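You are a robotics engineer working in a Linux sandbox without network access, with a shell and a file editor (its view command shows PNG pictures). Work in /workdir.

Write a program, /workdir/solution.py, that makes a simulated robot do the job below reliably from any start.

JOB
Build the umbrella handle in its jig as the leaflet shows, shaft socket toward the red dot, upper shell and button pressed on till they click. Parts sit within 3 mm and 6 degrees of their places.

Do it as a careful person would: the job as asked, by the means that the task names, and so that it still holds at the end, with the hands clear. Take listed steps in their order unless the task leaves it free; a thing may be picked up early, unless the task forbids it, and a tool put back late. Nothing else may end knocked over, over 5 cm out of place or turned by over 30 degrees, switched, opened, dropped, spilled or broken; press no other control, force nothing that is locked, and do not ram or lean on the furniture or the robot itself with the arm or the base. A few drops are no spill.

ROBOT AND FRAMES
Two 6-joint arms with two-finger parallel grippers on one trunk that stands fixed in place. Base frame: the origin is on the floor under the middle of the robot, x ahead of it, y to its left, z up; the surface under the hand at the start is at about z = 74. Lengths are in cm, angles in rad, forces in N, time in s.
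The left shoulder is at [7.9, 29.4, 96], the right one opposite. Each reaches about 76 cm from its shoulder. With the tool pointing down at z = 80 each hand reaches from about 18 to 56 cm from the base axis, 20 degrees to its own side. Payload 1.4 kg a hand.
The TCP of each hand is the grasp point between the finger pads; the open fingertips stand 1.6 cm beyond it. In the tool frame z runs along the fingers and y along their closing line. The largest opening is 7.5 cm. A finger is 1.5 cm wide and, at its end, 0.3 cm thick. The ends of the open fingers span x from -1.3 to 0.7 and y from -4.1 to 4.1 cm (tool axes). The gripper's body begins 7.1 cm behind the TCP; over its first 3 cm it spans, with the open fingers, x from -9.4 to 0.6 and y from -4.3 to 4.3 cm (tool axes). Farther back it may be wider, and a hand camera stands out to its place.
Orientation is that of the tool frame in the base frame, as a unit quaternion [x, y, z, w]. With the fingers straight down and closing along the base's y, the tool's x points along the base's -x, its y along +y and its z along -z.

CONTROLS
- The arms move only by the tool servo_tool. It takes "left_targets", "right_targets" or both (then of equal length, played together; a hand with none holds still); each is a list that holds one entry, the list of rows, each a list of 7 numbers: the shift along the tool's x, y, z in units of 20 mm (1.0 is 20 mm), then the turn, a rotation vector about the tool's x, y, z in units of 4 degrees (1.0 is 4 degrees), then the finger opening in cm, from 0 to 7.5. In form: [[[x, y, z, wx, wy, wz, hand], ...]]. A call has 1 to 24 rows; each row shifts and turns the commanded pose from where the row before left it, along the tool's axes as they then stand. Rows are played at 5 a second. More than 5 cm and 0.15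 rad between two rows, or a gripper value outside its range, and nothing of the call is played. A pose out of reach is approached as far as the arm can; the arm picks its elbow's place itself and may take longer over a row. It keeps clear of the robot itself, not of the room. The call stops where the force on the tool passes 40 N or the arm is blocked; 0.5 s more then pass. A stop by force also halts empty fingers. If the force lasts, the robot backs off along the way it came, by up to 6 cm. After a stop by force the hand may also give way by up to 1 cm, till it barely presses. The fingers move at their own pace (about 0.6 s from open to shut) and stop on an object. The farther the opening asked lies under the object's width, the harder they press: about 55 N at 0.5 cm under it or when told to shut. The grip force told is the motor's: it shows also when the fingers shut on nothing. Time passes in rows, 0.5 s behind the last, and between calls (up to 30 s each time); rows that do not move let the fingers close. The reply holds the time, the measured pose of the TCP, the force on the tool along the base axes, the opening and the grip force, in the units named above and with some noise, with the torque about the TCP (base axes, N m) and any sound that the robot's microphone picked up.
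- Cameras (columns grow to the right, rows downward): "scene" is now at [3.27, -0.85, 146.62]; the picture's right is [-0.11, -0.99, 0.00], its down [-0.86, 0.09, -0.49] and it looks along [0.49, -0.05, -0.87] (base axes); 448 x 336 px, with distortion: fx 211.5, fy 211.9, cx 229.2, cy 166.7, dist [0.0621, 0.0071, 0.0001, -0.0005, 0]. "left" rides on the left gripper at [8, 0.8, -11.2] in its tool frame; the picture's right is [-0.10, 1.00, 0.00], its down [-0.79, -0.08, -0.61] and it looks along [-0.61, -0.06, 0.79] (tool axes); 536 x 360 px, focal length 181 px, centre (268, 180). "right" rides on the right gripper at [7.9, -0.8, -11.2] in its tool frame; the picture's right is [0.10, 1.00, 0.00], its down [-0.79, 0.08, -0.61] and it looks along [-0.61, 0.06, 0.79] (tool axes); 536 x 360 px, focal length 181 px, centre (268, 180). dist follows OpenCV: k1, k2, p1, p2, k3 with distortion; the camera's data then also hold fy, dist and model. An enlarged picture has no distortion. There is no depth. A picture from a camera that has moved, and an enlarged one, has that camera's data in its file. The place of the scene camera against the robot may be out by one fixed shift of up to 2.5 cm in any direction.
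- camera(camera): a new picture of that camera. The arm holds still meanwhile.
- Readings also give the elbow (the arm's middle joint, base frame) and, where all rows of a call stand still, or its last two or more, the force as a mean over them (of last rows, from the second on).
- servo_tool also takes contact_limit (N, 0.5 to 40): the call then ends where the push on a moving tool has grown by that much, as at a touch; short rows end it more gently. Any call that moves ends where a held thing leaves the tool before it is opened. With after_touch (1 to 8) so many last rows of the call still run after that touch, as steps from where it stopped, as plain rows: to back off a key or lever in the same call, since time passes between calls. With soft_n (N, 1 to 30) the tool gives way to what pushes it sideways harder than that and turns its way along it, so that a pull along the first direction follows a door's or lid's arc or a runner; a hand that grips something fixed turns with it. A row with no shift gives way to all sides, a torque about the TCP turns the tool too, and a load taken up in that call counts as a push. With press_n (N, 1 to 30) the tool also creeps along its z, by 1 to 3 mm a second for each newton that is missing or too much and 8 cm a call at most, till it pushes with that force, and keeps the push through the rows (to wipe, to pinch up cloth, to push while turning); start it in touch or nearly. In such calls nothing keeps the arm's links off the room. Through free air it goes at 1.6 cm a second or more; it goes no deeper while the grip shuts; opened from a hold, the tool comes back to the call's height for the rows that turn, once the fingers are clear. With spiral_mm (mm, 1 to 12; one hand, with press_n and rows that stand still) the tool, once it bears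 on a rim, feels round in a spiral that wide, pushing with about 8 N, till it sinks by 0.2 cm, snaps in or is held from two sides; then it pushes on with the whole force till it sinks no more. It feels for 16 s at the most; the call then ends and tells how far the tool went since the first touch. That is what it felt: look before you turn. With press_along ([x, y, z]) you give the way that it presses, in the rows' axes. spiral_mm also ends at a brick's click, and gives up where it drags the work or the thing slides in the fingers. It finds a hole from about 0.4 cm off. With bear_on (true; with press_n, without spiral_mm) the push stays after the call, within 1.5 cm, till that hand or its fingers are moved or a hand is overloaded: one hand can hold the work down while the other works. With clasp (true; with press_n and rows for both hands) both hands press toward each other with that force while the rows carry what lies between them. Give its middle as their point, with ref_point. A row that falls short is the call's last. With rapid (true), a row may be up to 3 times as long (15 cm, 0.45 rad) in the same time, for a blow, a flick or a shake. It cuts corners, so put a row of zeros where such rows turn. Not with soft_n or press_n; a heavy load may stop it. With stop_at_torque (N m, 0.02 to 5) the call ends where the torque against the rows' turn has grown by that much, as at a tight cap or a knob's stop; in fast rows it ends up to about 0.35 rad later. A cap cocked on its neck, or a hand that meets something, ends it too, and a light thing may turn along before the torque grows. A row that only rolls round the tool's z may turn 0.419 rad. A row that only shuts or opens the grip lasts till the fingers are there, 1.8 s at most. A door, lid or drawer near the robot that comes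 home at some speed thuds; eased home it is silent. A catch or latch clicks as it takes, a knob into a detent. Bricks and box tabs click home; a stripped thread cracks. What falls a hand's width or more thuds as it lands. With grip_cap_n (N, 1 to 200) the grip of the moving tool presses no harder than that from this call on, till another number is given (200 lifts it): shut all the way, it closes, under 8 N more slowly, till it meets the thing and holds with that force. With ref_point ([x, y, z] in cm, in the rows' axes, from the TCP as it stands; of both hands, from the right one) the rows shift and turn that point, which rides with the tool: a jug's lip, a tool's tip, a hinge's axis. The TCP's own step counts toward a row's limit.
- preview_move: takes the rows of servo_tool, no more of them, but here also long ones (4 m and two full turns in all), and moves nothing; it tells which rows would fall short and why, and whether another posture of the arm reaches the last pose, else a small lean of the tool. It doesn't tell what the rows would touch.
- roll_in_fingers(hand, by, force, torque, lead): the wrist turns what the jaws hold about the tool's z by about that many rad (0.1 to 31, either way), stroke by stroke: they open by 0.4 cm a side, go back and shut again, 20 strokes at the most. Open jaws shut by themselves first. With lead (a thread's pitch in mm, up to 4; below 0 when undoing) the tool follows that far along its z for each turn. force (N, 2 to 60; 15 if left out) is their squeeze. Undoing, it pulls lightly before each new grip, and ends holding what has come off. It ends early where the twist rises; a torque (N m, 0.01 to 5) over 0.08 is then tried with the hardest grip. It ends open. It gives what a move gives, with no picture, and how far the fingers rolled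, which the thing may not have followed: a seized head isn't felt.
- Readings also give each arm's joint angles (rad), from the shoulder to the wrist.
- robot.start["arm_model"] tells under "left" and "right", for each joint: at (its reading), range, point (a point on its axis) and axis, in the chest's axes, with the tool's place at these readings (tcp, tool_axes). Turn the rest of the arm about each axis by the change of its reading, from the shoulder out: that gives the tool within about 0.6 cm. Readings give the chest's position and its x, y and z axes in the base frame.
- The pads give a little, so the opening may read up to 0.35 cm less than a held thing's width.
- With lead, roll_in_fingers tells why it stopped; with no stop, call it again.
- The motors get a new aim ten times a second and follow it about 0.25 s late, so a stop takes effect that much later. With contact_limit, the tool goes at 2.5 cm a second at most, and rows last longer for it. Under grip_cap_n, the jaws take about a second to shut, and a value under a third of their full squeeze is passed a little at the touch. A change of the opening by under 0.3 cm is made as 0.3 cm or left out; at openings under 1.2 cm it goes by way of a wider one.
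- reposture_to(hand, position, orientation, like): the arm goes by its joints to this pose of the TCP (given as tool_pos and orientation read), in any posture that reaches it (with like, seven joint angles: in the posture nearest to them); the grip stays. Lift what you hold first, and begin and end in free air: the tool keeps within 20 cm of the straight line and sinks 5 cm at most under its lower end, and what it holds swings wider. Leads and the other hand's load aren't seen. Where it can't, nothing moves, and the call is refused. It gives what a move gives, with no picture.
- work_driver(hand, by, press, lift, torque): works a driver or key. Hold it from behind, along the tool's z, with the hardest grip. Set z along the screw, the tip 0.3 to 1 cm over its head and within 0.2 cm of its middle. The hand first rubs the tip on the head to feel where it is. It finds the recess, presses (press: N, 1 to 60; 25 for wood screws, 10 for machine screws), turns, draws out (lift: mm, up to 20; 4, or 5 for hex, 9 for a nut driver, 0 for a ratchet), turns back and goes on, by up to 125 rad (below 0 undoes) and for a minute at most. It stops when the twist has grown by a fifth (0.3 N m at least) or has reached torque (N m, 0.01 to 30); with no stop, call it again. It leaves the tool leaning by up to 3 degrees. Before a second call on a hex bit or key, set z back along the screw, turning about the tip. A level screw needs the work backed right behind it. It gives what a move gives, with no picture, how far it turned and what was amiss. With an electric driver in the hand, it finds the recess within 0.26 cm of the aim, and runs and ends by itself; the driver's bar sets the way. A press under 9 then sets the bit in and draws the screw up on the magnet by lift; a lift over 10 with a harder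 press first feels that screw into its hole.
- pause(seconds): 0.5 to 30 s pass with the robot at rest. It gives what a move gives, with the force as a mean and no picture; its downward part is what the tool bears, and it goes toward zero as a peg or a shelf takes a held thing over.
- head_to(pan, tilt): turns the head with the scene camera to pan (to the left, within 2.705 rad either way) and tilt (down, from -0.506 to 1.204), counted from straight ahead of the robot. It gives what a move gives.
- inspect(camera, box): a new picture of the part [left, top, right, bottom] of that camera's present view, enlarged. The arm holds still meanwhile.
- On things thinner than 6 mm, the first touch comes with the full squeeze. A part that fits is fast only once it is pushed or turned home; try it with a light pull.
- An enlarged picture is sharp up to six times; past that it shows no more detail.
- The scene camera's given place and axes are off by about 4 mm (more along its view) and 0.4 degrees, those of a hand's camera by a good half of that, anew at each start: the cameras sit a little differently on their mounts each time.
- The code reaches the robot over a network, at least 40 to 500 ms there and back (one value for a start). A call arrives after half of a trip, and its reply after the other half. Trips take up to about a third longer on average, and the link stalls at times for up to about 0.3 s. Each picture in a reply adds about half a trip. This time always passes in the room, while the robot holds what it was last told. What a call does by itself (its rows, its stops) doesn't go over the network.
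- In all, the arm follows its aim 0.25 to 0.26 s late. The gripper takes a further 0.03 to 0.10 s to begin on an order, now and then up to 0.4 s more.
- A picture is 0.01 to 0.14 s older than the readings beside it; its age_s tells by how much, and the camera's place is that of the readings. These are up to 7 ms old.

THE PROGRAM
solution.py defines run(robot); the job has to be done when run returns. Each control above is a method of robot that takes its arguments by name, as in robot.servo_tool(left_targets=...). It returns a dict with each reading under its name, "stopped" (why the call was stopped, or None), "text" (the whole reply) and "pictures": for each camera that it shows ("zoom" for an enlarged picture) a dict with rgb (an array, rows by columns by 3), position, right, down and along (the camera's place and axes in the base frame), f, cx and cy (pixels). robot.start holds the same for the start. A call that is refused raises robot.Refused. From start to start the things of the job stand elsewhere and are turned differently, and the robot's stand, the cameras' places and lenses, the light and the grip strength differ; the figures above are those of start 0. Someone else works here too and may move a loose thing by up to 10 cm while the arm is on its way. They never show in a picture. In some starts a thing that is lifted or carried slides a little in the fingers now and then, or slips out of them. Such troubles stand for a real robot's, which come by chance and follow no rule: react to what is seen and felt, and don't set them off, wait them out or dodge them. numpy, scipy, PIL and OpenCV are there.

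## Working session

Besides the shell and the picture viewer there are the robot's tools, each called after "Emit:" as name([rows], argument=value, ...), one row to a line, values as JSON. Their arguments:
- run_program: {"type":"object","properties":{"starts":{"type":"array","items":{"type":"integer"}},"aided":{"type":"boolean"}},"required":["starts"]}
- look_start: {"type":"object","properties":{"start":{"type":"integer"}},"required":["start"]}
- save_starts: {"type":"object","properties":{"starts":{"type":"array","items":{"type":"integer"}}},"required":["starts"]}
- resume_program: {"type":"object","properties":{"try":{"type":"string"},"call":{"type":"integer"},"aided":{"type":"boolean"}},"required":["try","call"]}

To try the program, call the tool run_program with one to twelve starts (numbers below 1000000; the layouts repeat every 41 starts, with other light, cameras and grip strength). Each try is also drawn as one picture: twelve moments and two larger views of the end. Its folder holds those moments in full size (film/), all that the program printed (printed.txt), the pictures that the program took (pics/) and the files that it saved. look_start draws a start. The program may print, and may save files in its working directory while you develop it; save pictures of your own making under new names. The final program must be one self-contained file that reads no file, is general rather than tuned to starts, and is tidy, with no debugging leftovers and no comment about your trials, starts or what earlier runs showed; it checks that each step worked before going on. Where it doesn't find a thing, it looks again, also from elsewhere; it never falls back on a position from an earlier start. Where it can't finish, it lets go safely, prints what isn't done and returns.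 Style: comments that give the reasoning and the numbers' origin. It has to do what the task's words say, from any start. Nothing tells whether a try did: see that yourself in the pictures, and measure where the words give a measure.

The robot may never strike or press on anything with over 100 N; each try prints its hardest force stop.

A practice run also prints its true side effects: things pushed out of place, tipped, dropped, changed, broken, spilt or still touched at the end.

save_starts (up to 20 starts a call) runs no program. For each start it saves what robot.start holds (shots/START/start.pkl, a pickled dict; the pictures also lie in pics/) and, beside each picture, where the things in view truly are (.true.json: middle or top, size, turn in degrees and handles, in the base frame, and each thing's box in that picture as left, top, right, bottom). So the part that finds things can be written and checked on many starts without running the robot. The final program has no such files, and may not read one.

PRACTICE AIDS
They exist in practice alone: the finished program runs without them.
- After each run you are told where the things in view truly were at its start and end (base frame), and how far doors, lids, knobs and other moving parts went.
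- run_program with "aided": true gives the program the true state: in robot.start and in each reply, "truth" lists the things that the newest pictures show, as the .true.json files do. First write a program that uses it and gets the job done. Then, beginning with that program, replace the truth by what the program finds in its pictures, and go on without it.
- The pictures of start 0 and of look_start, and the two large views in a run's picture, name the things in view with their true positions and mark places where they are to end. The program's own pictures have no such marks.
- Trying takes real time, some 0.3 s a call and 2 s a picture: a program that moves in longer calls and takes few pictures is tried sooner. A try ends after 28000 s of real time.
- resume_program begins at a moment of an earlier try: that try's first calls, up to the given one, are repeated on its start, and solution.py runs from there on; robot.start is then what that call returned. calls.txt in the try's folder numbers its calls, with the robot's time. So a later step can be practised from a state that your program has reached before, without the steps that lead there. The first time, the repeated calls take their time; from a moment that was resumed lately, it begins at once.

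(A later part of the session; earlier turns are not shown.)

```bash
cd /workdir; cat src/70_room.py; cat dev/hooks.py
```

```text
# ----------------------------------------------------------------------------
# The room: where things are, what the cameras say of them, and safe ways
# ----------------------------------------------------------------------------

class Thing(Frame):
    """A part somewhere in the room; it counts once it has been seen."""

    def __init__(self, belief, part):
        super().__init__(belief)
        self.part, self.seen = part, False


def finger_points():
    """Points on a finger's skin, close together near the tip: x, y from the pad, z."""
    points = []
    for z in (1.6, 1.3, 1, 0.6, 0.1, -0.5, -1.1, -2, -3, -4, -5, -6.2):
        back = np.interp(-z, (-1.6, 2, 6.2), (-0.45, -4, -9.4))
        thick = np.interp(-z, (-1.6, 1.1, 6.5), (0.3, 0.77, 3.0))
        points += itertools.product(np.linspace(0.6, back, 4 if z > 0 else 6), (0, thick), [z])
    return np.array(points)


FINGER_POINTS = finger_points()
# Balls (x, y, z, radius) round the gripper's rail and motor and the camera, with 0.5 cm to spare.
HAND_BALLS = np.array(
    [(x, y, -8.5, 2.3) for x in (-8, -4.4, -0.8) for y in (-3.3, 0, 3.3)]
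    + [(-4.4, 0, -12, 3.8), (-4.4, 0, -16.5, 4), (2, 0, -12.5, 1.5), (5, 0, -12.5, 1.5), (8.7, 0, -12.1, 3)]
    # The camera's line of sight to the fingertips has to stay free, too.
    + [(8 * share, 0, 1.6 - 12.8 * share, 1.2 * share) for share in (0.55, 0.7, 0.85)])
# The parts boxes are the tallest loose things on the table.
CLUTTER_HEIGHT = 4.3
# The arms stand on a plinth; the robot's guard keeps the hands before or over this edge (x, z).
PLINTH = (17.4, 85.0)


class Room:
    def __init__(self, robot):
        self.robot, self.belief = robot, Belief()
        self.table = Frame(self.belief, None, shift(z=TABLE), (0, 0, 0.2, 0, 0, 0))
        self.arms = [Arm(robot, self.belief, side) for side in ('left', 'right')]
        # The head's given place may be out by 2.5 cm, its axes by 0.4 degrees.
        self.head = Frame(self.belief, None, camera_pose(robot.start['pictures']['scene']))
        self.scene = Camera(self.head, np.eye(4), np.repeat([1.5, 0.008], 3), 'scene', robot.start)
        self.things = {part: Thing(self.belief, part)
                       for part in (JIG, LEAFLET, *(step.part for step in STEPS))}
        self.overview = self.free = self.inland = self.clutter = None

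    def other(self, arm):
        return self.arms[arm is self.arms[0]]

    @property
    def level(self):
        return self.table.pose[2, 3]

    def seat_of(self, step):
        return self.things[step.base].pose @ step.seat

    # ---- Seeing

    def bodies(self, camera, skip=None):
        """All known shapes with their poses in a camera's axes."""
        found = [(thing.part, thing.pose) for thing in self.things.values()
                 if thing.seen and thing is not skip]
        found += [(shape, arm.pose @ where) for arm in self.arms for shape, where in arm.fingers()]
        back = inverse(camera.pose)
        return [(shape, back @ where) for shape, where in found]

    def in_front(self, camera, thing, margin=1.0):
        """The bodies that may hide some of thing from camera."""
        middle = apply(inverse(camera.pose) @ thing.pose, thing.part.middle)
        near = []
        for shape, where in self.bodies(camera, thing):
            centre = apply(where, shape.middle)
            nearest = np.clip(centre @ middle / (middle @ middle), 0, 1) * middle
            if np.linalg.norm(centre - nearest) < shape.radius + thing.part.radius + margin:
                near.append((shape, where))
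        return near

    def snap(self, camera, points, margin):
        """A hand camera's enlarged picture of these points and margin cm round them."""
        box = camera.box(points, margin)
        if box is None:
            return None
        zoom = self.robot.inspect(camera=camera.name, box=box)['pictures']['zoom']
        rgb, centre = zoom['rgb'], (zoom['cx'], zoom['cy'])
        self.balance(camera, Picture(rgb, zoom['f'], centre))
        return Picture((rgb + DARK) / camera.table, zoom['f'], centre)

    def balance(self, camera, raw):
        """Takes the table's colour from where a picture should show nothing else."""
        if self.free is None:
            return
        pixels = np.mgrid[5:raw.size[0]:12, 5:raw.size[1]:12].reshape(2, -1).T
        rays, eye = raw.rays(pixels), camera.pose
        places = apply(eye, rays * (TABLE - eye[2, 3]) / np.minimum(rays @ eye[2, :3], -0.01)[:, None])
        bare = TableView.lookup(self.free, places) > 0.7
        for shape, where in self.bodies(camera):
            back = inverse(where)
            bare &= np.isinf(shape.first_hit(back[:3, 3], rays @ back[:3, :3].T))
        if bare.sum() > 60:
            camera.table = commonest_colour(raw.colours[pixels[bare, 1], pixels[bare, 0]])

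    def observe(self, camera, picture, thing, least=0.6):
        """Looks for thing where it is expected, and believes the fit if it is a good one."""
        if picture is None:
            return False
        expected, covariance = self.belief.expect(camera, thing)
        # A coil looks larger or smaller than its tube, so its size tells nothing of its distance.
        sight = np.r_[inverse(expected)[:3, 3] - thing.part.middle, 0, 0, 0] * 0.15 * (thing.part is SPRING)
        slack = np.outer(sight, sight)
        fit = search_near(picture, thing.part, expected, covariance, slack, self.in_front(camera, thing))
        off = between(expected, fit.pose)
        # Colours fade in the hand's shade; the edges then have to make up for it.
        # 40 is far more than chance gives to six errors, each in its standard deviations.
        good = (fit.support >= least + max(0, 0.2 - fit.colour)
                and off @ np.linalg.solve(covariance + slack, off) < 40)
        if good:
            self.belief.accept(camera, thing, fit, slack)
        return good

    def look(self, camera, thing, least=0.6):
        """Takes a picture just large enough for thing, and observes it."""
        doubt = np.sqrt(np.linalg.eigvalsh(self.belief.expect(camera, thing)[1][:3, :3])[-1])
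        picture = self.snap(camera, apply(thing.pose, thing.part.corners), 0.4 + 2.5 * doubt)
        return self.observe(camera, picture, thing, least)

    def is_reversed(self, camera, thing):
        """Whether a part that was just seen fits better end for end; it is then believed so."""
        part = thing.part
        if part.turns != 1:
            return False
        picture = self.snap(camera, apply(thing.pose, np.vstack([part.corners, apply(part.twin, part.corners)])), 0.6)
        seen, others = inverse(camera.pose) @ thing.pose, self.in_front(camera, thing)
        straight, twin = (fit_part(picture, part, where, where, np.diag(np.repeat([0.2, 0.03], 3)) ** 2, others)
                          for where in (seen, seen @ part.twin))
        if twin.support > straight.support + 0.03:
            thing.turn_over(part.twin)
            return True
        return False

    def calibrate(self, arm):
        """Finds how the camera sits on the hand from the fingers' outline at three openings; true if they show."""
        views = []
        for opening in (1.5, 4.5, arm.OPEN):
            arm.grip(opening)
            tips = [(0, side * opening / 2, z) for side in (1, -1) for z in (1.6, -1.5)]
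            picture = self.snap(arm.camera, apply(arm.pose, tips), 1.2)
            views += [(picture, shape, where, ()) for shape, where in arm.fingers()]
        expected, covariance = self.belief.expect(arm.camera, arm)
        fit = Fit(views, expected, expected, covariance, (30, 22, 15, 10, 6, 4, 3, 2))
        if fit.support > 0.7:
            self.belief.accept(arm.camera, arm, fit)
        return fit.support > 0.7

    def lay_down(self, thing, where, doubt):
        """Believes that thing lies on the table about there, within doubt cm."""
        local = inverse(self.table.pose) @ where
        thing.seen = True
        thing.restart(self.table, local, np.zeros(6))
        self.let_slide(thing, doubt, doubt / thing.part.radius)

    def let_slide(self, thing, doubt, twist):
        """Allows that thing has moved on its level by about doubt cm and twist rad."""
        back = adjoint(pose(thing.pose[:3, :3].T))
        spread = back @ np.diag([doubt, doubt, 0.01, 0.003, 0.003, min(twist, 0.2)])
        self.belief.covariance[thing.slot, thing.slot] += spread @ spread.T

    def find(self, camera, picture, part, fallen=False, least=0.75):
        """Searches all the table in a picture for part, where no other thing is known to be."""
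        thing = self.things[part]
        view = TableView(picture, camera.pose, self.level)
        rests = [shift(z=JIG_PLATE if part is JIG else 0)] + TUMBLED[part] * fallen
        allowed = np.ones(view.bare.shape) if self.inland is None else 1.0 * (self.inland > -2) * (self.clutter > 0.5)
        for other in self.things.values():
            if other.seen and other is not thing:
                allowed *= view.distance_to(other.part, other.pose) > 0.3
        others = [body for body in self.bodies(camera, thing) if body[0] in FINGERS.values()]
        score, where, rest = view.search(part, rests, allowed, others * (camera is not self.scene))
        if score < least:
            return False
        # Its distance is better told by the table that it lies on than by its size.
        middle, eye = apply(where, part.middle), view.camera[:3, 3]
        height = view.level + apply(rest, part.middle)[2]
        middle = eye + (middle - eye) * (height - eye[2]) / (middle[2] - eye[2])
        level = turn(z=yaw_of(where @ inverse(rest))) @ rest
        self.lay_down(thing, shift(*(middle - level[:3, :3] @ part.middle)) @ pose(level[:3, :3]), 3.0)
        if part is JIG:
            thing.loosen((0, 0, 0.1, 0, 0, 0))
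        expected, covariance = self.belief.expect(camera, thing)
        self.belief.accept(camera, thing, fit_part(picture, part, inverse(view.camera) @ where,
                                                   expected, covariance))
        return True

    def find_on_jig(self, camera, picture, part):
        """Searches for a part that has fallen onto the jig or the shell, where it may lean any way."""
        thing, jig = self.things[part], self.things[JIG]
        allowed = TableView.distance_to(JIG, jig.pose) < 1
        rests, others = [np.eye(4)] + TUMBLED[part], self.bodies(camera, thing)
        score, where, _ = max((TableView(picture, camera.pose, jig.pose[2, 3] + height)
                               .search(part, rests, allowed, others, False) for height in (0, 0.9, 1.8)),
                              key=lambda found: found[0])
        if score < 0.55:
            return False
        thing.restart(jig, inverse(jig.pose) @ where, np.repeat([0.4, 0.1], 3))
        thing.seen = self.observe(camera, picture, thing, 0.7)
        return thing.seen

    def find_red_dot(self):
        """Makes sure that the jig's +x is the end with the red dot; its outline is much the same both ways."""
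        jig, ways = self.things[JIG], (np.eye(4), turn(z=np.pi))
        spots = [apply(inverse(self.scene.pose) @ jig.pose @ way, [RED_DOT]) for way in ways]
        reds = [sample(self.overview.likeness(RED), self.overview.project(spot))[0] for spot in spots]
        jig.turn_over(ways[np.argmax(reds)])
        return max(reds) > 0.3

    def take_overview(self):
        """The table round where the head looks, stitched from twelve enlargements."""
        corners = itertools.product((-105, -35, 35), (-92, -44, 4, 52))
        boxes = [np.tile(self.scene.centre + corner, 2) + (0, 0, 80, 60) for corner in corners]
        tiles = [self.robot.inspect(camera='scene', box=[int(v) for v in box])['pictures']['zoom']
                 for box in boxes]
        self.head.local = camera_pose(tiles[0])
        rgb, f, centre = stitch(tiles)
        u, v = centre.astype(int)
        self.scene.table = commonest_colour(rgb[v - 120:v + 200:4, u - 200:u + 250:4])
        self.overview = Picture((rgb + DARK) / self.scene.table, f, centre)

    def find_jig(self):
        """Takes overviews till one shows the jig: where the head points, then to either side."""
        pan, tilt = self.robot.start['head pan, tilt']
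        for aside in (0, 0.05, 0.4, -0.4):
            if aside:
                self.robot.head_to(pan=pan + aside, tilt=tilt)
            self.take_overview()
            if self.find(self.scene, self.overview, JIG) and self.find_red_dot():
                return
        raise Lost('the jig with its red dot is nowhere in sight')

    def find_leaflet(self):
        """The leaflet stands behind the jig, 7 to 13 cm from its middle."""
        leaflet, jig = self.things[LEAFLET], self.things[JIG].pose
        self.lay_down(leaflet, jig @ turn(z=np.pi * (jig[0, 1] < 0)) @ shift(4, 10, -JIG_PLATE), 0)
        leaflet.loosen((4, 3, 0.7, 0.02, 0.01, 0.04))
        if not self.observe(self.scene, self.overview, leaflet):
            leaflet.local = leaflet.local @ shift(y=-3)

    def chart(self):
        """Maps, in cm, how far each place is from what is not bare table, from its edge and from clutter."""
        view = TableView(self.overview, self.scene.pose, self.level)
        _, labels = cv2.connectedComponents(
            cv2.morphologyEx(np.uint8(view.bare > 0.7), cv2.MORPH_OPEN, np.ones((5, 5), np.uint8)))
        jig = view.distance_to(JIG, self.things[JIG].pose) < 4
        table = labels == np.bincount(labels[jig & (labels > 0)], minlength=2).argmax()
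        # The parts, with their shadows, will not stay where they are.
        parts = [view.distance_to(step.part, self.things[step.part].pose) < 2
                 for step in STEPS if self.things[step.part].seen]
        self.free = cv2.distanceTransform(np.uint8(np.any([table, *parts], 0)), cv2.DIST_L2, 5) * view.CELL
        top = cv2.fillConvexPoly(np.uint8(table), cv2.convexHull(cv2.findNonZero(np.uint8(table))), 1)
        self.inland = (cv2.distanceTransform(top, cv2.DIST_L2, 5)
                       - cv2.distanceTransform(1 - top, cv2.DIST_L2, 5)) * view.CELL
        # A box is coloured at its foot and its top; that takes off its slant in the picture.
        solid = [cv2.morphologyEx(np.uint8(view.lay_out(self.overview.colourful(), height) > 0.5),
                                  cv2.MORPH_CLOSE, np.ones((25, 25), np.uint8)) for height in (0.3, 3.8)]
        # Parts are too small or too low to leave 3 cm square of it.
        clutter = cv2.morphologyEx(solid[0] & solid[1] & ~table, cv2.MORPH_OPEN, np.ones((15, 15), np.uint8))
        for part in (LOWER, UPPER, LEAFLET):
            clutter &= view.distance_to(part, self.things[part].pose) > 2
        self.clutter = cv2.distanceTransform(1 - clutter, cv2.DIST_L2, 5) * view.CELL
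        self.overview.cache.clear()

    # ---- Keeping clear

    def balls(self, arm, joints, openings, held=None):
        """Balls round an arm in each posture: centres and radii. held: (part, pose in hand)."""
< truncated lines 275-327 >
...lve(tops, ends)[0]
        corners = [ends[0], *top_joints, ends[1]]
        # 16 cm a second with an empty hand, half of that with a part.
        pace = 1.6 if arm.held else 3.2
        legs = []
        for start, stop in zip(corners, corners[1:]):
            length = np.linalg.norm((stop - start) * (50, 45, 30, 20, 20, 14))
            if length < 0.05:
                continue
            count = int(1.5 * length / pace) + 2
            parts = (np.arange(count) + 1) / count
            parts = (parts ** 2 * (3 - 2 * parts))[:, None]
            joints = start * (1 - parts) + stop * parts
            tools = arm.chain.forward(joints)[0]
            heights = arm.chain.forward(np.array([start, stop]))[0][:, 2, 3]
            tools[:, 2, 3] = heights[0] + parts[:, 0] * (heights[1] - heights[0])
            legs.append(arm.chain.solve(tools, joints)[0])
        return np.vstack([arm.joints, *legs])

    def clearest_way(self, arm, end):
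        """The tool's poses on the lowest clear way, or else the clearest, and the room it lacks."""
        held = arm.held and (arm.held.part, arm.held.local)
        best = None, np.inf
        for height, inward in itertools.product((0, 3.5, 5, 7, 10, 14, 19, 25, 31), (0, 4)):
            joints = self.route(arm, end, TABLE + height, inward)
            gaps = self.clearance(arm, joints, arm.gap, held)
            # The hand strays by about 1 cm while it moves; the ends are as near as they are.
            tools = arm.chain.forward(joints)[0]
            from_ends = [np.linalg.norm(tools[:, :3, 3] - tools[i, :3, 3], axis=1) for i in (0, -1)]
            wanted = np.minimum(gaps[0] + 0.2 * from_ends[0], gaps[-1] + 0.2 * from_ends[1]) - 0.3
            lack = np.max(np.minimum(wanted, 1.3 if held else 2.0) - gaps)
            if lack < best[1]:
                best = tools, lack
            if lack <= 0:
                break
        return best

    def travel(self, arm, goal, end=None):
        """Takes the hand to goal by the lowest clear way; a part that slips then falls least."""
        if end is None:
            end, reached = (each[0] for each in arm.solve(goal[None]))
            if not reached:
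                raise Trouble(f'the {arm.side} arm does not reach there')
        arm.reset_aim()
        tools, lack = self.clearest_way(arm, end)
        if lack > 0 and not self.is_parked(self.other(arm)):
            self.park(self.other(arm))
            tools, lack = self.clearest_way(arm, end)
        if lack > 0.8:
            raise Trouble(f'no clear way for the {arm.side} arm')
        last = arm.as_read(goal, end)
        arm.play([*tools[1:-1], last, last, last, last])
        arm.reset_aim()

    @staticmethod
    def parking(arm):
        """A pose and posture drawn in beside the shoulder, out of the head's view of the table."""
        bearing = 1.2 * np.sign(arm.chain.foot[1])
        goal = shift(*arm.chain.foot, TABLE + 27) @ turn(z=bearing) @ shift(23) @ turn(y=np.pi)
        return goal, arm.solve(goal[None])[0][0]

    def is_parked(self, arm):
        return np.abs(arm.joints - self.parking(arm)[1]).max() < 0.1

    def park(self, arm):
        if not self.is_parked(arm):
            goal, joints = self.parking(arm)
            tools = self.clearest_way(arm, joints)[0]
            arm.play([*tools[1:], tools[-1], tools[-1]])

    def viewpoints(self, arm, target, distance, elevations):
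        """Reachable, clear hand poses whose camera looks at target past the fingers.

        Returns their poses, postures, costs and lines of sight.
        """
        goals, sights = [], []
        for bearing, elevation, roll in itertools.product(
                np.radians(np.arange(0, 360, 15)), np.radians(elevations), np.radians([0, 45, -45, 90, -90])):
            axes = turn(z=bearing) @ turn(y=np.pi / 2 + elevation) @ turn(z=roll)
            # The line of sight lies 10 degrees off the tool's z, which keeps the fingers out of it.
            goals.append(shift(*target) @ axes @ shift(z=-distance) @ turn(y=0.17) @ shift(*-arm.camera.local[:3, 3]))
            sights.append(axes[:3, 2])
        goals, sights = np.array(goals), np.array(sights)
        joints, reached = arm.solve(goals)
        goals, sights, joints = goals[reached], sights[reached], joints[reached]
        gaps = self.clearance(arm, joints, arm.OPEN) if len(joints) else np.zeros(0)
        costs = arm.chain.strain(joints) + 0.2 * joints[:, arm.chain.ROLL] ** 2 + 3 - gaps
        clear = gaps > 1.5
        return goals[clear], joints[clear], costs[clear], sights[clear]

    def go_and_see(self, arms, target, distance, elevations, used):
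        """Takes one of these arms' cameras to a view of target unlike those used, which it adds to.

        Returns the arm, or None if none can.
        """
        options = []
        for arm in arms:
            for goal, joints, cost, sight in zip(*self.viewpoints(arm, target, distance, elevations)):
                cost += sum(2 * np.exp(-np.linalg.norm(joints - old)) + 2 * np.exp(-3 * np.linalg.norm(sight - way))
                            for old, way in used)
                options.append((cost + self.is_parked(arm), arm, goal, joints, sight))
        if not options:
            return None
        _, arm, goal, joints, sight = min(options, key=lambda option: option[0])
        used.append((joints, sight))
        self.park(self.other(arm))
        self.travel(arm, goal, joints)
        if arm.opening < arm.OPEN:
            arm.grip(arm.OPEN)
        return arm


# ======================= DEBUG HOOKS (development only) =======================
import sys as _sys, time as _time, traceback as _tb, pickle as _pk, os as _os
np.set_printoptions(precision=3, suppress=True, linewidth=220)
_LOG = open('log.txt', 'w')
_S = dict(n=0, calls=0, clock=0.0, truth={}, reply=None, img=0)
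_os.makedirs('ov', exist_ok=True)
def _log(*a):
    print(f"[{_S['calls']:4d} {_S['clock']:7.1f}]", *a, file=_LOG); _LOG.flush()
class _Proxy:
    def __init__(s, r): s._r = r; s.start = r.start; s.Refused = r.Refused
    def __getattr__(s, name):
        f = getattr(s._r, name)
        def g(**k):
            rep = f(**k); _S['calls'] += 1; _S['reply'] = rep
            _S['clock'] = rep.get('clock', _S['clock'])
            if rep.get('truth'):
                tr = rep['truth']
                _S['truth'].update(tr if isinstance(tr, dict) else {t['name']: t for t in tr})
            if name != 'inspect':
                opt = {a: b for a, b in k.items() if 'targets' not in a}
                side = 'left' if 'left_targets' in k else 'right'
                extra = [l for l in rep['text'].splitlines() if any(w in l.lower() for w in ('sound', 'click', 'thud', 'stop', 'short', 'slid', 'left the', 'heard', 'crack'))]
                if opt or rep['stopped'] or extra or _S.get('verbose'):
                    _log('   ', name, side, opt, 'STOP' if rep['stopped'] else '', rep['stopped'] or '', extra, 'pos', rep.get(side + '_tool_pos'), 'F', rep.get(side + '_mean force', rep.get(side + '_ft_force')), 'gap', rep.get(side + '_finger_gap'), rep.get(side + '_gripper_force'))
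            return rep
        return g
def _bgr(pic, g=180): return np.ascontiguousarray(np.clip(pic.colours * np.array([1.05, 1, .82]) * g, 0, 255).astype(np.uint8)[:, :, ::-1])
def _crop(pic, shape, T, T0, others=(), size=360, txt='', pad=1.35):
    c = pic.project(apply(T, shape.middle)); r = pad * shape.radius * pic.f / T[2, 3] + 6; s = size / (2 * r)
    A = np.array([[s, 0, size / 2 - s * c[0]], [0, s, size / 2 - s * c[1]]]); im = cv2.warpAffine(_bgr(pic), A, (size, size), flags=cv2.INTER_CUBIC)
    e = Edges(pic, shape, T, others)
    for (u, v), o in zip(e.pixels * s + A[:, 2], e.outline): cv2.circle(im, (int(round(u)), int(round(v))), 1 if size > 500 else 0, (0, 255, 0) if o else (255, 0, 255), -1)
    for i, t in enumerate(txt.split('\n')): cv2.putText(im, t, (2, 12 + 14 * i), 0, 0.42, (0, 255, 255), 1)
    return im
def _truth(part):
    for n, t in _S['truth'].items():
        if part.name in n: return t
def _terr(thing):
    t = _truth(thing.part)
    if not t: return ''
    c = apply(thing.pose, thing.part.corners); m = (c.min(0) + c.max(0)) / 2
    return f"est-true {m - t['centre']}"
_search_near = search_near
def search_near(picture, part, expected, covariance, slack, others=()):
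    fit = _search_near(picture, part, expected, covariance, slack, others); _S['fit'] = (fit, expected, covariance + slack, others); return fit
_observe = Room.observe
def _obs(self, camera, picture, thing, *a, **k):
    _S['fit'] = None
    good = _observe(self, camera, picture, thing, *a, **k)
    if _S['fit'] is None:
        _log('observe', camera.name, thing.part.name, 'no picture'); return good
    fit, exp, cov, others = _S['fit']; off = between(exp, fit.pose); _S['img'] += 1
    m = off @ np.linalg.solve(cov, off)
    _log(f"#{_S['img']:03d} {camera.name:5s} {thing.part.name:12s} {'ok ' if good else 'BAD'} sup {fit.support:.2f} col {fit.colour:.2f} share {fit.share:.2f} chi {m:5.1f} d {fit.pose[2,3]:.0f} off {off[:3]} {np.degrees(off[3:]).round(1)}", _terr(thing) if _S.get('terr') else '')
    name = f"ov/{_S['img']:03d}"
    cv2.imwrite(name + '.jpg', _crop(picture, thing.part, fit.pose, exp, others, txt=f"#{_S['img']} {camera.name} {thing.part.name} {'ok' if good else 'BAD'}\nsup {fit.support:.2f} col {fit.colour:.2f} chi {m:.0f}"), [1, 92])
    names = {id(v): k for k, v in globals().items() if isinstance(v, Shape)}; names.update({id(v): k for k, v in FINGERS.items()})
    _pk.dump(dict(col=np.float16(picture.colours), f=picture.f, c=picture.centre, part=names[id(thing.part)], exp=exp, cov=cov, fit=fit.pose, cam=camera.pose, camname=camera.name, good=good,
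                  others=[(names[id(s)], w) for s, w in others], truth=dict(_S['truth'])), open(name + '.pkl', 'wb'))
    return good
Room.observe = _obs
_watch = Job.watch
def _wt(self, arm, step):
    r = _watch(self, arm, step); T = inverse(self.room.seat_of(step)) @ self.things[step.part].pose
    _log('   watch rel', T[:3, 3], np.degrees(rot_vector(T[:3, :3])).round(1)); return r
Job.watch = _wt
def _wrap(cls, name, show=lambda *a, **k: ''):
    f = getattr(cls, name, None)
    if f is None: return
    def g(*a, **k):
        _log('>>', name, show(*a, **k)); t0 = _time.process_time()
        try: r = f(*a, **k)
        except Trouble as e:
            _log('<< TROUBLE in', name, e); raise
        if isinstance(r, (bool, np.bool_)): _log('<<', name, r)
        return r
    setattr(cls, name, g)
def _desc(*a, **k):
    out = []
    for x in a[1:]:
        if isinstance(x, Step): out.append(x.part.name)
        elif isinstance(x, Part): out.append(x.name)
        elif isinstance(x, Thing): out.append(x.part.name)
        elif isinstance(x, Arm): out.append(x.side)
        elif isinstance(x, Camera): out.append(x.name)
        elif isinstance(x, Hold): out.append(f'{x.arm.side} w{x.width} {"grip" if x.grip else "LOOSE"} pitch {np.degrees(np.arctan2(-x.hand[2,0],-x.hand[2,2])):.0f} cost {x.cost:.1f}')
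        elif isinstance(x, np.ndarray) and x.shape == (4, 4): out.append(str(x[:3, 3].round(1)))
    return ' '.join(out)
for _c, _ns in ((Room, 'calibrate travel find find_on_jig take_overview is_reversed'), (Planner, 'plan'), (Job, ' '.join(n for n in vars(Job) if not n.startswith('_') and not n.startswith('rate') and n not in ('seat_of', 'steer', 'watch', 'sweep', 'press', 'seating', 'check_hold', 'misfit', 'sight', 'lower', 'advance', 'settle') and callable(getattr(Job, n))))):
    for _n in _ns.split(): _wrap(_c, _n, _desc)
_misfit = Job.misfit
def _mf(self, step):
    r = _misfit(self, step); T = inverse(self.room.seat_of(step)) @ self.things[step.part].pose
    _log('   misfit', step.part.name, round(r, 2), T[:3, 3], np.degrees(rot_vector(T[:3, :3])).round(1)); return r
Job.misfit = _mf
_lower = Job.lower
def _lw(self, *a, **k):
    r = _lower(self, *a, **k); _log('<< lower', round(r, 2)); return r
Job.lower = _lw
_sweep = Job.sweep
def _sw(arm, sight):
    z = arm.reading[2, 3]; r = _sweep(arm, sight); _log('   sweep', r, round(arm.reading[2, 3] - z, 2)); return r
Job.sweep = staticmethod(_sw)
_glide = Arm.glide
def _gl(self, aim, *a, **k):
    r = _glide(self, aim, *a, **k); rep = _S['reply']
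    d = (self.reading - self.aim)[:3, 3]; job = _S.get('job'); rel = ''
    if self.held and job:
        st = [s for s in STEPS if s.part is self.held.part][0]; T = inverse(job.room.seat_of(st)) @ self.held.pose
        if np.linalg.norm(T[:3, 3]) < 6: rel = f'rel {T[:3,3]} {np.degrees(rot_vector(T[:3,:3])).round(1)}'
    _log(' gl', self.side[0], self.pose[:3, 3].round(2), 'r-a', d.round(2), 'dq', np.int32((self.joints - self.chain.solve(self.aim[None], self.joints)[0][0]) * 1e3), 'F', rep.get(self.side + '_mean force'), 'gap', self.gap, rel)
    return r
Arm.glide = _gl
_grip = Arm.grip
def _gr(self, opening, **k):
    a = self.reading; r = _grip(self, opening, **k); _log(' grip', round(opening, 2), 'gap', self.gap, 'moved', (self.reading - a)[:3, 3]); return r
Arm.grip = _gr
_fit_part = fit_part
def fit_part(*a, **k):
    f = _fit_part(*a, **k)
    if _sys._getframe(1).f_code.co_name == '<genexpr>' and _sys._getframe(2).f_code.co_name == 'is_reversed': _log('   way', a[1].name, round(f.support, 2))
    return f
_init = Job.__init__
def _ini(self, *a): _init(self, *a); _S['job'] = self
Job.__init__ = _ini
def _named():
    d = {k: v for k, v in globals().items() if isinstance(v, (Shape, type)) and not k.startswith('_') and k != 'Rotation'}
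    d.update({f'F{k}': v for k, v in FINGERS.items()}); d.update({f'S{i}': v for i, v in enumerate(STEPS)})
    d.update({f'G{i}_{j}': g for i, v in enumerate(STEPS) for j, g in enumerate(v.grips)})
    d['robot'] = _S['proxy']; return d
def _checkpoint(job, tag):
    ids = {id(v): k for k, v in _named().items()}
    class P(_pk.Pickler):
        def persistent_id(s, o): return ids.get(id(o))
    if job.room.overview is not None: job.room.overview.cache = {}
    with open(f"ck_{tag}_{_S['calls']}.pkl", 'wb') as f: P(f).dump((job, _S['calls'], _S['img']))
    _log('CHECKPOINT', tag, _S['calls'])
def _restore(path):
    d = _named()
    class U(_pk.Unpickler):
        def persistent_load(s, k): return d[k]
    job, _S["calls"], _S["img"] = U(open(path, "rb")).load(); _S["job"] = job; job.planner.mishaps = []
    job.views = []
    for a in job.arms: a.chain.low[2] = 0.3; a.aim_known = getattr(a, 'aim_known', True)
    return job
_install = Job.install
def _inst(self, step):
    _checkpoint(self, STEPS.index(step)); return _install(self, step)
Job.install = _inst
_run = run
def run(robot):
    t0 = _time.time()
    _S['proxy'] = _Proxy(robot)
    try: globals().get('_custom', _run)(_S['proxy'])
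    except Exception as e:
        _log(_tb.format_exc()); print('EXC', repr(e)[:200])
    print('calls', _S['calls'], 'clock', round(_S['clock']), 'real', round(_time.time() - t0), 'cpu', round(_time.process_time()))
```

```bash
cd /workdir; sed -n 272,330p src/70_room.py; cat sm.sh lg.sh res.sh; ls runs | tail -30; df -h . | tail -1
```

```text
    def balls(self, arm, joints, openings, held=None):
        """Balls round an arm in each posture: centres and radii. held: (part, pose in hand)."""
        tools, points, _ = arm.chain.forward(joints + arm.offsets())
        wide = np.broadcast_to(openings, len(joints))[:, None, None] * (0, 0.5, 0)
        local = [(FINGER_POINTS + wide) * (1, side, 1) for side in (1, -1)]
        local.append(np.broadcast_to(HAND_BALLS[:, :3], (len(joints), len(HAND_BALLS), 3)))
        radii = [np.zeros(2 * len(FINGER_POINTS)), HAND_BALLS[:, 3]]
        if held:
            skin = apply(held[1], held[0].point[::max(1, len(held[0].point) // 60)])
            local.append(np.broadcast_to(skin, (len(joints), *skin.shape)))
            radii.append(np.zeros(len(skin)))
        centres = [np.concatenate(local, 1) @ tools[:, :3, :3].transpose(0, 2, 1) + tools[:, None, :3, 3]]
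        for start, end, count in ((1, 2, 6), (2, 3, 7), (3, 4, 2)):
            parts = np.linspace(0, 1, count)[:, None]
            centres.append(points[:, None, start] * (1 - parts) + points[:, None, end] * parts)
            radii.append(np.full(len(parts), 4.5))
        return np.concatenate(centres, 1), np.concatenate(radii)

    def clearance(self, arm, joints, openings, held=None, skip=(), mind_other=True):
        """For each posture, the least gap between the arm and anything, up to 3 cm."""
        centres, radii = self.balls(arm, joints, openings, held)
        points = centres.reshape(-1, 3)
        heights = points[:, 2] - self.level
        # Fingertips are meant to come close to the table.
        gaps = heights + 0.4
        if self.clutter is not None:
            gaps = np.minimum(gaps, np.maximum(TableView.lookup(self.clutter, points), heights - CLUTTER_HEIGHT))
        reach = np.tile(radii, len(joints)) + 3
        for thing in self.things.values():
            if thing.seen and thing not in skip and thing is not arm.held:
                gaps = np.minimum(gaps, thing.part.gap(apply(inverse(thing.pose), points), reach))
        gaps = gaps.reshape(len(joints), -1) - radii
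        # The guard goes by the readings.
        read = self.balls(arm, joints - arm.offsets(), openings, held)[0]
        beyond = read[..., ::2] - PLINTH
        gaps = np.minimum(gaps, np.linalg.norm(np.maximum(beyond, 0), axis=2) - radii)
        if mind_other:
            other = self.other(arm)
            theirs, their_radii = self.balls(other, other.joints[None], other.gap)
            mine, some = (np.flatnonzero((r > 0) | (np.arange(len(r)) % 12 == 0)) for r in (radii, their_radii))
            apart = np.linalg.norm(centres[:, mine, None] - theirs[0, some], axis=3) - their_radii[some]
            # The robot's own guard wants some room between the arms, too.
            gaps[:, mine] = np.minimum(gaps[:, mine], apart.min(2) - radii[mine] - 3)
        return np.minimum(gaps.min(1), 3)

    def route(self, arm, end, level, inward):
        """Postures on a way up to a level of the TCP, across and down to the end posture.

        The way across lies inward cm nearer to the shoulder than its ends.
        """
        ends = np.array([arm.joints, end])
        tops = arm.chain.forward(ends)[0]
        tops[:, 2, 3] = np.maximum(tops[:, 2, 3], level)
        tops[:, :2, 3] += inward * unit(arm.chain.foot - tops[:, :2, 3])
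        top_joints = arm.chain.solve(tops, ends)[0]
        corners = [ends[0], *top_joints, ends[1]]
        # 16 cm a second with an empty hand, half of that with a part.
        pace = 1.6 if arm.held else 3.2
#!/bin/sh
# sm.sh RUN : one line per notable event
for d in /workdir/runs/$1*; do echo "== $(basename $d)"; grep -E 'TROUBLE in (pick|place|set_down|check_seat|search|push_home|draw_near|review|survey|travel)|>> (set_down|draw_near|push_home|search)|<< lower [^0]|<< lower 0\.[1-9]|sweep|check_seat False|STOP|thud|CHECKPOINT|snap' $d/log.txt | sed -E 's/^\[ *([0-9]+) +([0-9]+)\.[0-9]\] */\1 /; s/CHECKPOINT ([0-9]+) .*/|\1|/; s/<< |>> |TROUBLE in //g; s/servo_tool (l|r)[a-z]* \{\} +\[.heard: ([a-z]+).*F \[[^,]*,[^,]*, ([-0-9]+).*/\2@\3N/' | cut -c1-110 | tr '\n' ';' | sed -E 's/;([0-9]+) \|/\n\1 |/g'; echo; done
#!/bin/sh
# lg.sh RUN from-regex nlines [grep -v pattern]
d=$(ls -d /workdir/runs/$1* | head -1)
awk "/$2/,0" $d/log.txt | grep -v -E "${4:-XXXX}" | sed -E 's/dq \[[^]]*\]//; s/  */ /g; s/\[ /[/g; s/ \]/]/g; s/([0-9]\.[0-9][0-9])[0-9]/\1/g; s/([^0-9])0\./\1./g; s/ share / sh /' | cut -c1-170 | head -${3:-60}
#!/bin/sh
# res.sh NSTEPS run:step ... : dev build that resumes from checkpoints; prints the calls to resume at
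cd /workdir; n=$1; shift; R=""
for a in "$@"; do run=${a%%:*}; k=${a##*:}; f=$(ls runs/$run/ck_${k}_*.pkl | sort -t_ -k4 -n | head -1); c=${f##*_}; c=${c%.pkl}; R="$R('$run',$k,$c),"; echo "$run call $c"; done
(cat dev/x5.py; echo "RES=[$R]; NSTEPS=$n"; [ -f dev/xx.py ] && cat dev/xx.py) > tmp/xr.py; ./mk.sh tmp/xr.py
029_start34
029_start37
029_start38
029_start39
029_start5
030_start34
031_start37
032_start34
032_start41
032_start48
032_start52
032_start57
032_start58
032_start61
032_start66
032_start71
032_start78
033_start78
034_start66
035_start78
036_start44
036_start45
036_start47
036_start49
036_start50
036_start51
036_start53
036_start54
036_start55
036_start56
/dev/vda        252G   34G   48G  41% /
```

```bash
cd /workdir; ./lg.sh 036_start44 '>> install button' 400 'grep -v "#[0-9]"' | cut -c1-230 | tail -90
```

```text
[669 1129.3] #331 left upper shell ok sup .96 col .62 sh .81 chi .5 d 18 off [-.04 .00 -.00] [. .1 .] 
[669 1129.3] #332 left button ok sup .95 col .50 sh .65 chi .1 d 15 off [.00 .00 .00] [-.1 -.1 -.] 
[669 1129.3] watch rel [.45 -.23 1.66] [-.9 -1.1 89.9]
[670 1131.3] servo_tool left {} ['stops so far: 1'] pos [51.12, 11.05, 81.32] F [-2.08, 1.08, .0] gap 1.66 33.0
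[670 1131.3] gl l [51.56 11.08 81.45] r-a [-.01 -.39 .22] F [-2.08, 1.08, .0] gap 1.66 rel [.06 -.12 1.13] [-.1 -.3 90.]
[671 1131.3] #333 left upper shell ok sup .92 col .62 sh .77 chi .2 d 17 off [.00 .01 .01] [. -. -.] 
[671 1131.3] #334 left button ok sup .96 col .51 sh .65 chi .1 d 15 off [.00 -.00 .00] [-. -. .1] 
[671 1131.3] watch rel [.06 -.13 1.11] [-.2 -.3 90.]
[672 1133.1] servo_tool left {} ['stops so far: 1'] pos [51.12, 11.07, 81.07] F [-.08, -.23, .79] gap 1.66 32.5
[672 1133.1] gl l [51.55 11.1 81.19] r-a [-.04 -.45 .19] F [-.08, -.23, .79] gap 1.66 rel [.04 -.10 .86] [-. -.3 90.]
[673 1133.1] #335 left upper shell ok sup .91 col .62 sh .76 chi .3 d 17 off [-.00 .02 -.01] [. . -.] 
[673 1133.1] #336 left button ok sup .92 col .53 sh .64 chi .1 d 15 off [.00 .00 .00] [-. -.1 -.] 
[673 1133.1] watch rel [.04 -.12 .88] [. -.4 90.]
[674 1135.0] servo_tool left {} ['stops so far: 1'] pos [51.08, 11.21, 80.82] F [-2.22, .85, .37] gap 1.66 32.4
[674 1135.0] gl l [51.5 11.24 80.94] r-a [-.12 -.38 .16] F [-2.22, .85, .37] gap 1.66 rel [-.10 -.05 .62] [.2 .1 90.2]
[675 1135.0] #337 left upper shell ok sup .93 col .62 sh .77 chi .2 d 17 off [-.00 -.01 .00] [-. . .] 
[675 1135.0] #338 left button ok sup .95 col .51 sh .65 chi .1 d 15 off [-. -.00 .] [-.1 . .] 
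[675 1135.0] watch rel [-.09 -.04 .62] [.1 . 90.2]
[676 1136.8] servo_tool left {} ['stops so far: 1'] pos [51.18, 11.18, 80.77] F [-.37, -.21, -.37] gap 1.66 32.9
[676 1136.8] gl l [51.62 11.22 80.89] r-a [-.08 -.39 .11] F [-.37, -.21, -.37] gap 1.66 rel [-.00 .01 .57] [.1 -.1 90.1]
[677 1136.8] #339 left upper shell ok sup .93 col .60 sh .73 chi .3 d 17 off [.01 .01 -.00] [. -. .] 
[677 1136.8] #340 left button ok sup .88 col .51 sh .65 chi .0 d 15 off [.00 . .00] [-.1 -.1 -.1] 
[677 1136.8] watch rel [-.02 .00 .57] [.1 -.2 90.]
[678 1138.7] servo_tool left {} ['stops so far: 1'] pos [51.28, 11.16, 80.75] F [.46, -.44, 1.02] gap 1.66 32.6
[678 1138.7] gl l [51.7 11.21 80.88] r-a [.01 -.4 .31] F [.46, -.44, 1.02] gap 1.66 rel [.06 .07 .56] [-.2 -.3 90.]
[679 1138.7] #341 left upper shell ok sup .93 col .60 sh .75 chi .2 d 17 off [.00 -.02 .00] [-. . -.] 
[679 1138.7] #342 left button ok sup .94 col .54 sh .65 chi .1 d 15 off [.00 .00 .00] [.1 -.1 -.] 
[679 1138.7] watch rel [.06 .09 .55] [. -.3 90.]
[680 1140.6] servo_tool left {} ['stops so far: 1'] pos [51.28, 11.17, 80.75] F [-.3, -.31, .48] gap 1.66 32.3
[680 1140.6] gl l [51.72 11.25 80.87] r-a [.08 -.37 .31] F [-.3, -.31, .48] gap 1.66 rel [.05 .10 .55] [. -.3 90.]
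[681 1140.6] #343 left upper shell ok sup .92 col .62 sh .74 chi .1 d 17 off [-.00 .00 .00] [-. -. .] 
[681 1140.6] #344 left button ok sup .95 col .53 sh .65 chi .1 d 15 off [.00 .00 .00] [.1 -. -.] 
[681 1140.6] watch rel [.05 .10 .54] [.2 -.2 90.]
[682 1142.5] servo_tool left {} ['stops so far: 1'] pos [51.23, 11.16, 80.7] F [1.53, -.79, .38] gap 1.66 32.6
[682 1142.5] gl l [51.67 11.23 80.81] r-a [.09 -.37 .26] F [1.53, -.79, .38] gap 1.66 rel [.01 .06 .49] [.3 -.1 90.]
[683 1142.5] #345 left upper shell ok sup .91 col .60 sh .72 chi .3 d 17 off [.01 -.02 .01] [-. -. -.] 
[683 1142.5] #346 left button ok sup .96 col .55 sh .64 chi .1 d 15 off [.00 -. .00] [.1 -.1 -.2] 
[683 1142.5] watch rel [.00 .09 .49] [.4 -.1 89.8]
[684 1144.3] servo_tool left {} ['stops so far: 1'] pos [51.19, 11.24, 80.61] F [.71, -.49, -.24] gap 1.66 32.7
[684 1144.3] gl l [51.64 11.34 80.71] r-a [.09 -.26 .17] F [.71, -.49, -.24] gap 1.66 rel [-.08 .11 .4] [.4 .2 89.9]
[685 1144.3] #347 left upper shell ok sup .91 col .60 sh .73 chi 1.1 d 17 off [-.04 .05 -.01] [-. . .1] 
[685 1144.3] #348 left button ok sup .92 col .52 sh .64 chi .1 d 15 off [-.00 -.00 .00] [-.1 . -.] 
[685 1144.3] watch rel [-.04 .05 .41] [.3 .1 89.8]
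[686 1146.2] servo_tool left {} ['stops so far: 1'] pos [51.15, 11.19, 80.5] F [-1.39, .39, .53] gap 1.66 33.1
[686 1146.2] gl l [51.58 11.23 80.62] r-a [.06 -.27 .28] F [-1.39, .39, .53] gap 1.66 rel [-.05 -. .30] [.4 .3 89.8]
[687 1146.2] #349 left upper shell ok sup .90 col .60 sh .72 chi .9 d 17 off [.02 -.05 .00] [-. -. -.] 
[687 1146.2] #350 left button ok sup .90 col .41 sh .53 chi .0 d 15 off [.00 . -.] [-. -. -.] 
[687 1146.2] watch rel [-.07 .05 .30] [.4 .2 89.8]
[688 1148.2] servo_tool left {} ['stops so far: 1'] pos [51.21, 11.13, 80.46] F [.22, -.21, 1.07] gap 1.66 33.3
[688 1148.2] gl l [51.66 11.23 80.58] r-a [.11 -.29 .46] F [.22, -.21, 1.07] gap 1.66 rel [.02 .05 .26] [.3 -.1 89.8]
[689 1148.2] #351 left upper shell ok sup .89 col .59 sh .74 chi .6 d 17 off [.00 .04 -.00] [. -. .] 
[689 1148.2] #352 left button ok sup .93 col .32 sh .43 chi .2 d 15 off [. .00 .00] [.2 .1 -.] 
[689 1148.2] watch rel [.01 .01 .27] [.4 .1 89.7]
[690 1150.1] servo_tool left {} ['stops so far: 1'] pos [51.24, 11.16, 80.27] F [-.96, .59, 2.27] gap 1.66 32.8
[690 1150.1] gl l [51.66 11.23 80.39] r-a [.16 -.26 .49] F [-.96, .59, 2.27] gap 1.66 rel [.00 .06 .08] [.5 .2 89.7]
[690 1150.1] << lower .0
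[691 1150.1] #353 left upper shell ok sup .91 col .59 sh .73 chi .7 d 16 off [-.01 .04 -.01] [. -. .] 
[691 1150.1] #354 left button ok sup .94 col .33 sh .43 chi .1 d 15 off [-.00 .00 .] [.1 -.1 -.1] 
[691 1150.1] watch rel [.01 .02 .09] [.7 .2 89.6]
[692 1152.4] servo_tool left {} ['stops so far: 1'] pos [51.16, 11.01, 80.28] F [-1.05, 1.15, 1.45] gap 1.66 32.4
[692 1152.4] gl l [51.56 11.05 80.41] r-a [.37 -.2 .78] F [-1.05, 1.15, 1.45] gap 1.66 rel [.06 -.14 .10] [.5 .3 89.8]
[693 1154.3] servo_tool left {} ['stops so far: 1'] pos [51.15, 10.98, 80.2] F [1.08, -.31, 4.08] gap 1.66 32.6
[693 1154.3] gl l [51.55 11.03 80.33] r-a [.82 -.29 1.46] F [1.08, -.31, 4.08] gap 1.66 rel [.07 -.16 .02] [.3 .3 89.8]
[694 1156.2] servo_tool left {} ['stops so far: 1'] pos [51.14, 11.01, 80.15] F [-.36, .22, 5.44] gap 1.66 32.6
[694 1156.2] gl l [51.55 11.06 80.28] r-a [1.28 -.32 2.16] F [-.36, .22, 5.44] gap 1.66 rel [.04 -.14 -.02] [.4 .4 89.8]
[695 1158.0] servo_tool left {} ['stops so far: 1'] pos [51.11, 10.99, 80.1] F [-.09, -.21, 7.9] gap 1.66 32.3
[695 1158.0] gl l [51.52 11.05 80.23] r-a [1.73 -.4 2.84] F [-.09, -.21, 7.9] gap 1.66 rel [.03 -.17 -.07] [.4 .4 89.7]
[696 1159.9] servo_tool left {} ['heard: snap', 'stops so far: 1'] pos [51.09, 11.02, 79.98] F [-1.45, .8, 8.87] gap 1.66 32.2
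[696 1159.9] gl l [51.5 11.09 80.11] r-a [2.21 -.45 3.45] F [-1.45, .8, 8.87] gap 1.66 rel [-.01 -.16 -.20] [.5 .6 89.8]
[697 1162.8] servo_tool left {} ['stops so far: 1'] pos [51.26, 11.07, 80.21] F [1.31, -.95, -.48] gap 1.66 32.2
[697 1162.8] gl l [51.67 11.15 80.33] r-a [.02 -.09 -.06] F [1.31, -.95, -.48] gap 1.66 rel [.07 .01 .03] [.8 .1 89.9]
[697 1162.8] >> let_go left
[698 1164.3] servo_tool left {} ['stops so far: 1'] pos [51.34, 10.94, 80.42] F [-2.48, 1.8, .02] gap 3.04 .0
[698 1164.3] grip 3.06 gap 3.04 moved [.08 -.13 .21]
[699 1165.3] servo_tool left {} ['stops so far: 1'] pos [51.69, 10.66, 81.0] F [3.4, -1.7, -.7] gap 3.04 .0
[699 1165.3] gl l [52.11 10.75 81.12] r-a [.17 -.2 .18] F None gap 3.04 
[700 1167.6] servo_tool left {} ['stops so far: 1'] pos [51.51, 10.81, 83.27] F [-.35, .09, -1.03] gap 3.04 .0
[700 1167.6] gl l [51.93 10.92 83.39] r-a [-.01 -.05 -.55] F [-.35, .09, -1.03] gap 3.04 
[700 1167.6] >> check_seat button left
[701 1167.6] #355 left jig ok sup .90 col .67 sh .68 chi 1.3 d 20 off [-.00 -.14 .03] [-.1 .1 -.2] 
[702 1167.6] #356 left upper shell BAD sup .32 col .52 sh .85 chi .2 d 19 off [.00 .00 .00] [-. -. -.] 
[703 1167.6] #357 left upper shell ok sup .94 col .65 sh .84 chi .5 d 19 off [.05 .08 -.02] [.1 .1 .1] 
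[703 1167.6] watch rel [.15 -.01 .23] [.6 . 90.]
[703 1167.6] #358 left button ok sup .99 col .93 sh .71 chi 4.1 d 18 off [.04 -.00 .22] [.6 2.8 .2] 
[703 1167.6] misfit button .75 [.00 .04 .22] [-1.7 2.7 90.2]
[703 1167.6] << check_seat True
[703 1167.6] >> finish 
[704 1174.8] servo_tool left {} ['stops so far: 1'] pos [44.65, 33.17, 87.85] F [4.3, -1.3, -.2] gap 3.04 .2
[705 1180.3] servo_tool left {} ['stops so far: 1'] pos [15.06, 48.0, 99.56] F [1.2, 1.5, 1.1] gap 3.04 .1
[706 1184.0] servo_tool left {} ['stops so far: 1'] pos [13.94, 50.44, 100.88] F [-.77, -1.91, -1.09] gap 3.04 .1
```

```bash
cd /workdir; ./sm.sh 036 | grep -E '^==|\|6\||\|7\|' | cut -c1-260; ./sm.sh 032 | grep -E '^==|\|6\||\|7\|' | cut -c1-260; grep -n -E 'STOP' runs/036_start44/log.txt | cut -c1-300
```

```text
== 036_start44
470 |6|;491 set_down upper shell right;503 lower 0.3;563 snap@13N
569 |7|;622 servo_tool right {} STOP stopped in row 8 (right hand): the arm was blocked (hand on something outside); t;625 set_down button right;696 snap@8N;
== 036_start45
530 |6|;587 snap@11N
593 |7|;633 snap@10N;
== 036_start47
360 |6|;407 snap@12N
413 |7|;458 snap@10N;
== 036_start49
409 |6|;428 set_down upper shell right;442 lower 0.4;498 snap@13N
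504 |7|;566 push_home button;596 lower 0.96;601 snap@9N;
== 036_start50
402 |6|;420 set_down upper shell right;432 lower 0.47;489 snap@12N
495 |7|;546 push_home button;571 lower 0.99;576 snap@8N;
== 036_start51
466 |6|;524 snap@15N
530 |7|;570 snap@8N;
== 036_start53
334 |6|;387 snap@12N
393 |7|;454 push_home button;477 lower 0.94;482 snap@9N;
== 036_start54
536 |6|;585 snap@13N
591 |7|;627 snap@9N;
== 036_start55
349 |6|;367 set_down upper shell right;380 lower 0.28;436 snap@14N
442 |7|;488 snap@8N;
== 036_start56
464 |6|;514 snap@14N
520 |7|;573 snap@8N;
== 032_start34
513 |6|;531 set_down upper shell right;546 lower 0.33;603 snap@12N
609 |7|;667 push_home button;696 lower 1.0;706 snap@18N;
== 032_start41
371 |6|;388 set_down upper shell right;400 lower 0.33;454 snap@8N
460 |7|;475 servo_tool left {} STOP stopped in row 24 (left hand): the held thing left the tool; the commanded pose is;475 travel the left arm was stopped: stopped in row 24 (left hand): the held thing left the tool; the commande;475 place the left arm was sto
== 032_start48
529 |6|;545 set_down upper shell left;621 snap@13N
627 |7|;631 pick the button is not where it was;633 search button;680 snap@8N;
== 032_start52
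355 |6|;373 set_down upper shell right;385 lower 0.31;446 snap@13N
452 |7|;457 pick the button is not where it was;459 search button;507 snap@8N;
== 032_start57
325 |6|;347 set_down upper shell right;360 lower 0.57;416 snap@9N
422 |7|;466 snap@14N;
== 032_start58
434 |6|;451 set_down upper shell left;463 lower 0.34;515 snap@14N
521 |7|;571 snap@10N;
== 032_start61
468 |6|;493 set_down upper shell right;508 lower 0.5;578 snap@12N
584 |7|;608 set_down button right;690 push_home button;721 lower 0.93;727 snap@10N;
== 032_start66
== 032_start71
500 |6|;550 snap@13N
556 |7|;596 snap@9N;
== 032_start78
931:[ 622  1033.2]     servo_tool right {} STOP stopped in row 8 (right hand): the arm was blocked (hand on something outside); the commanded pose is now the measured one ['stops so far: 1', 'stopped in row 8 (right hand): the arm was blocked (hand on something outside); the commanded pose is now th
```

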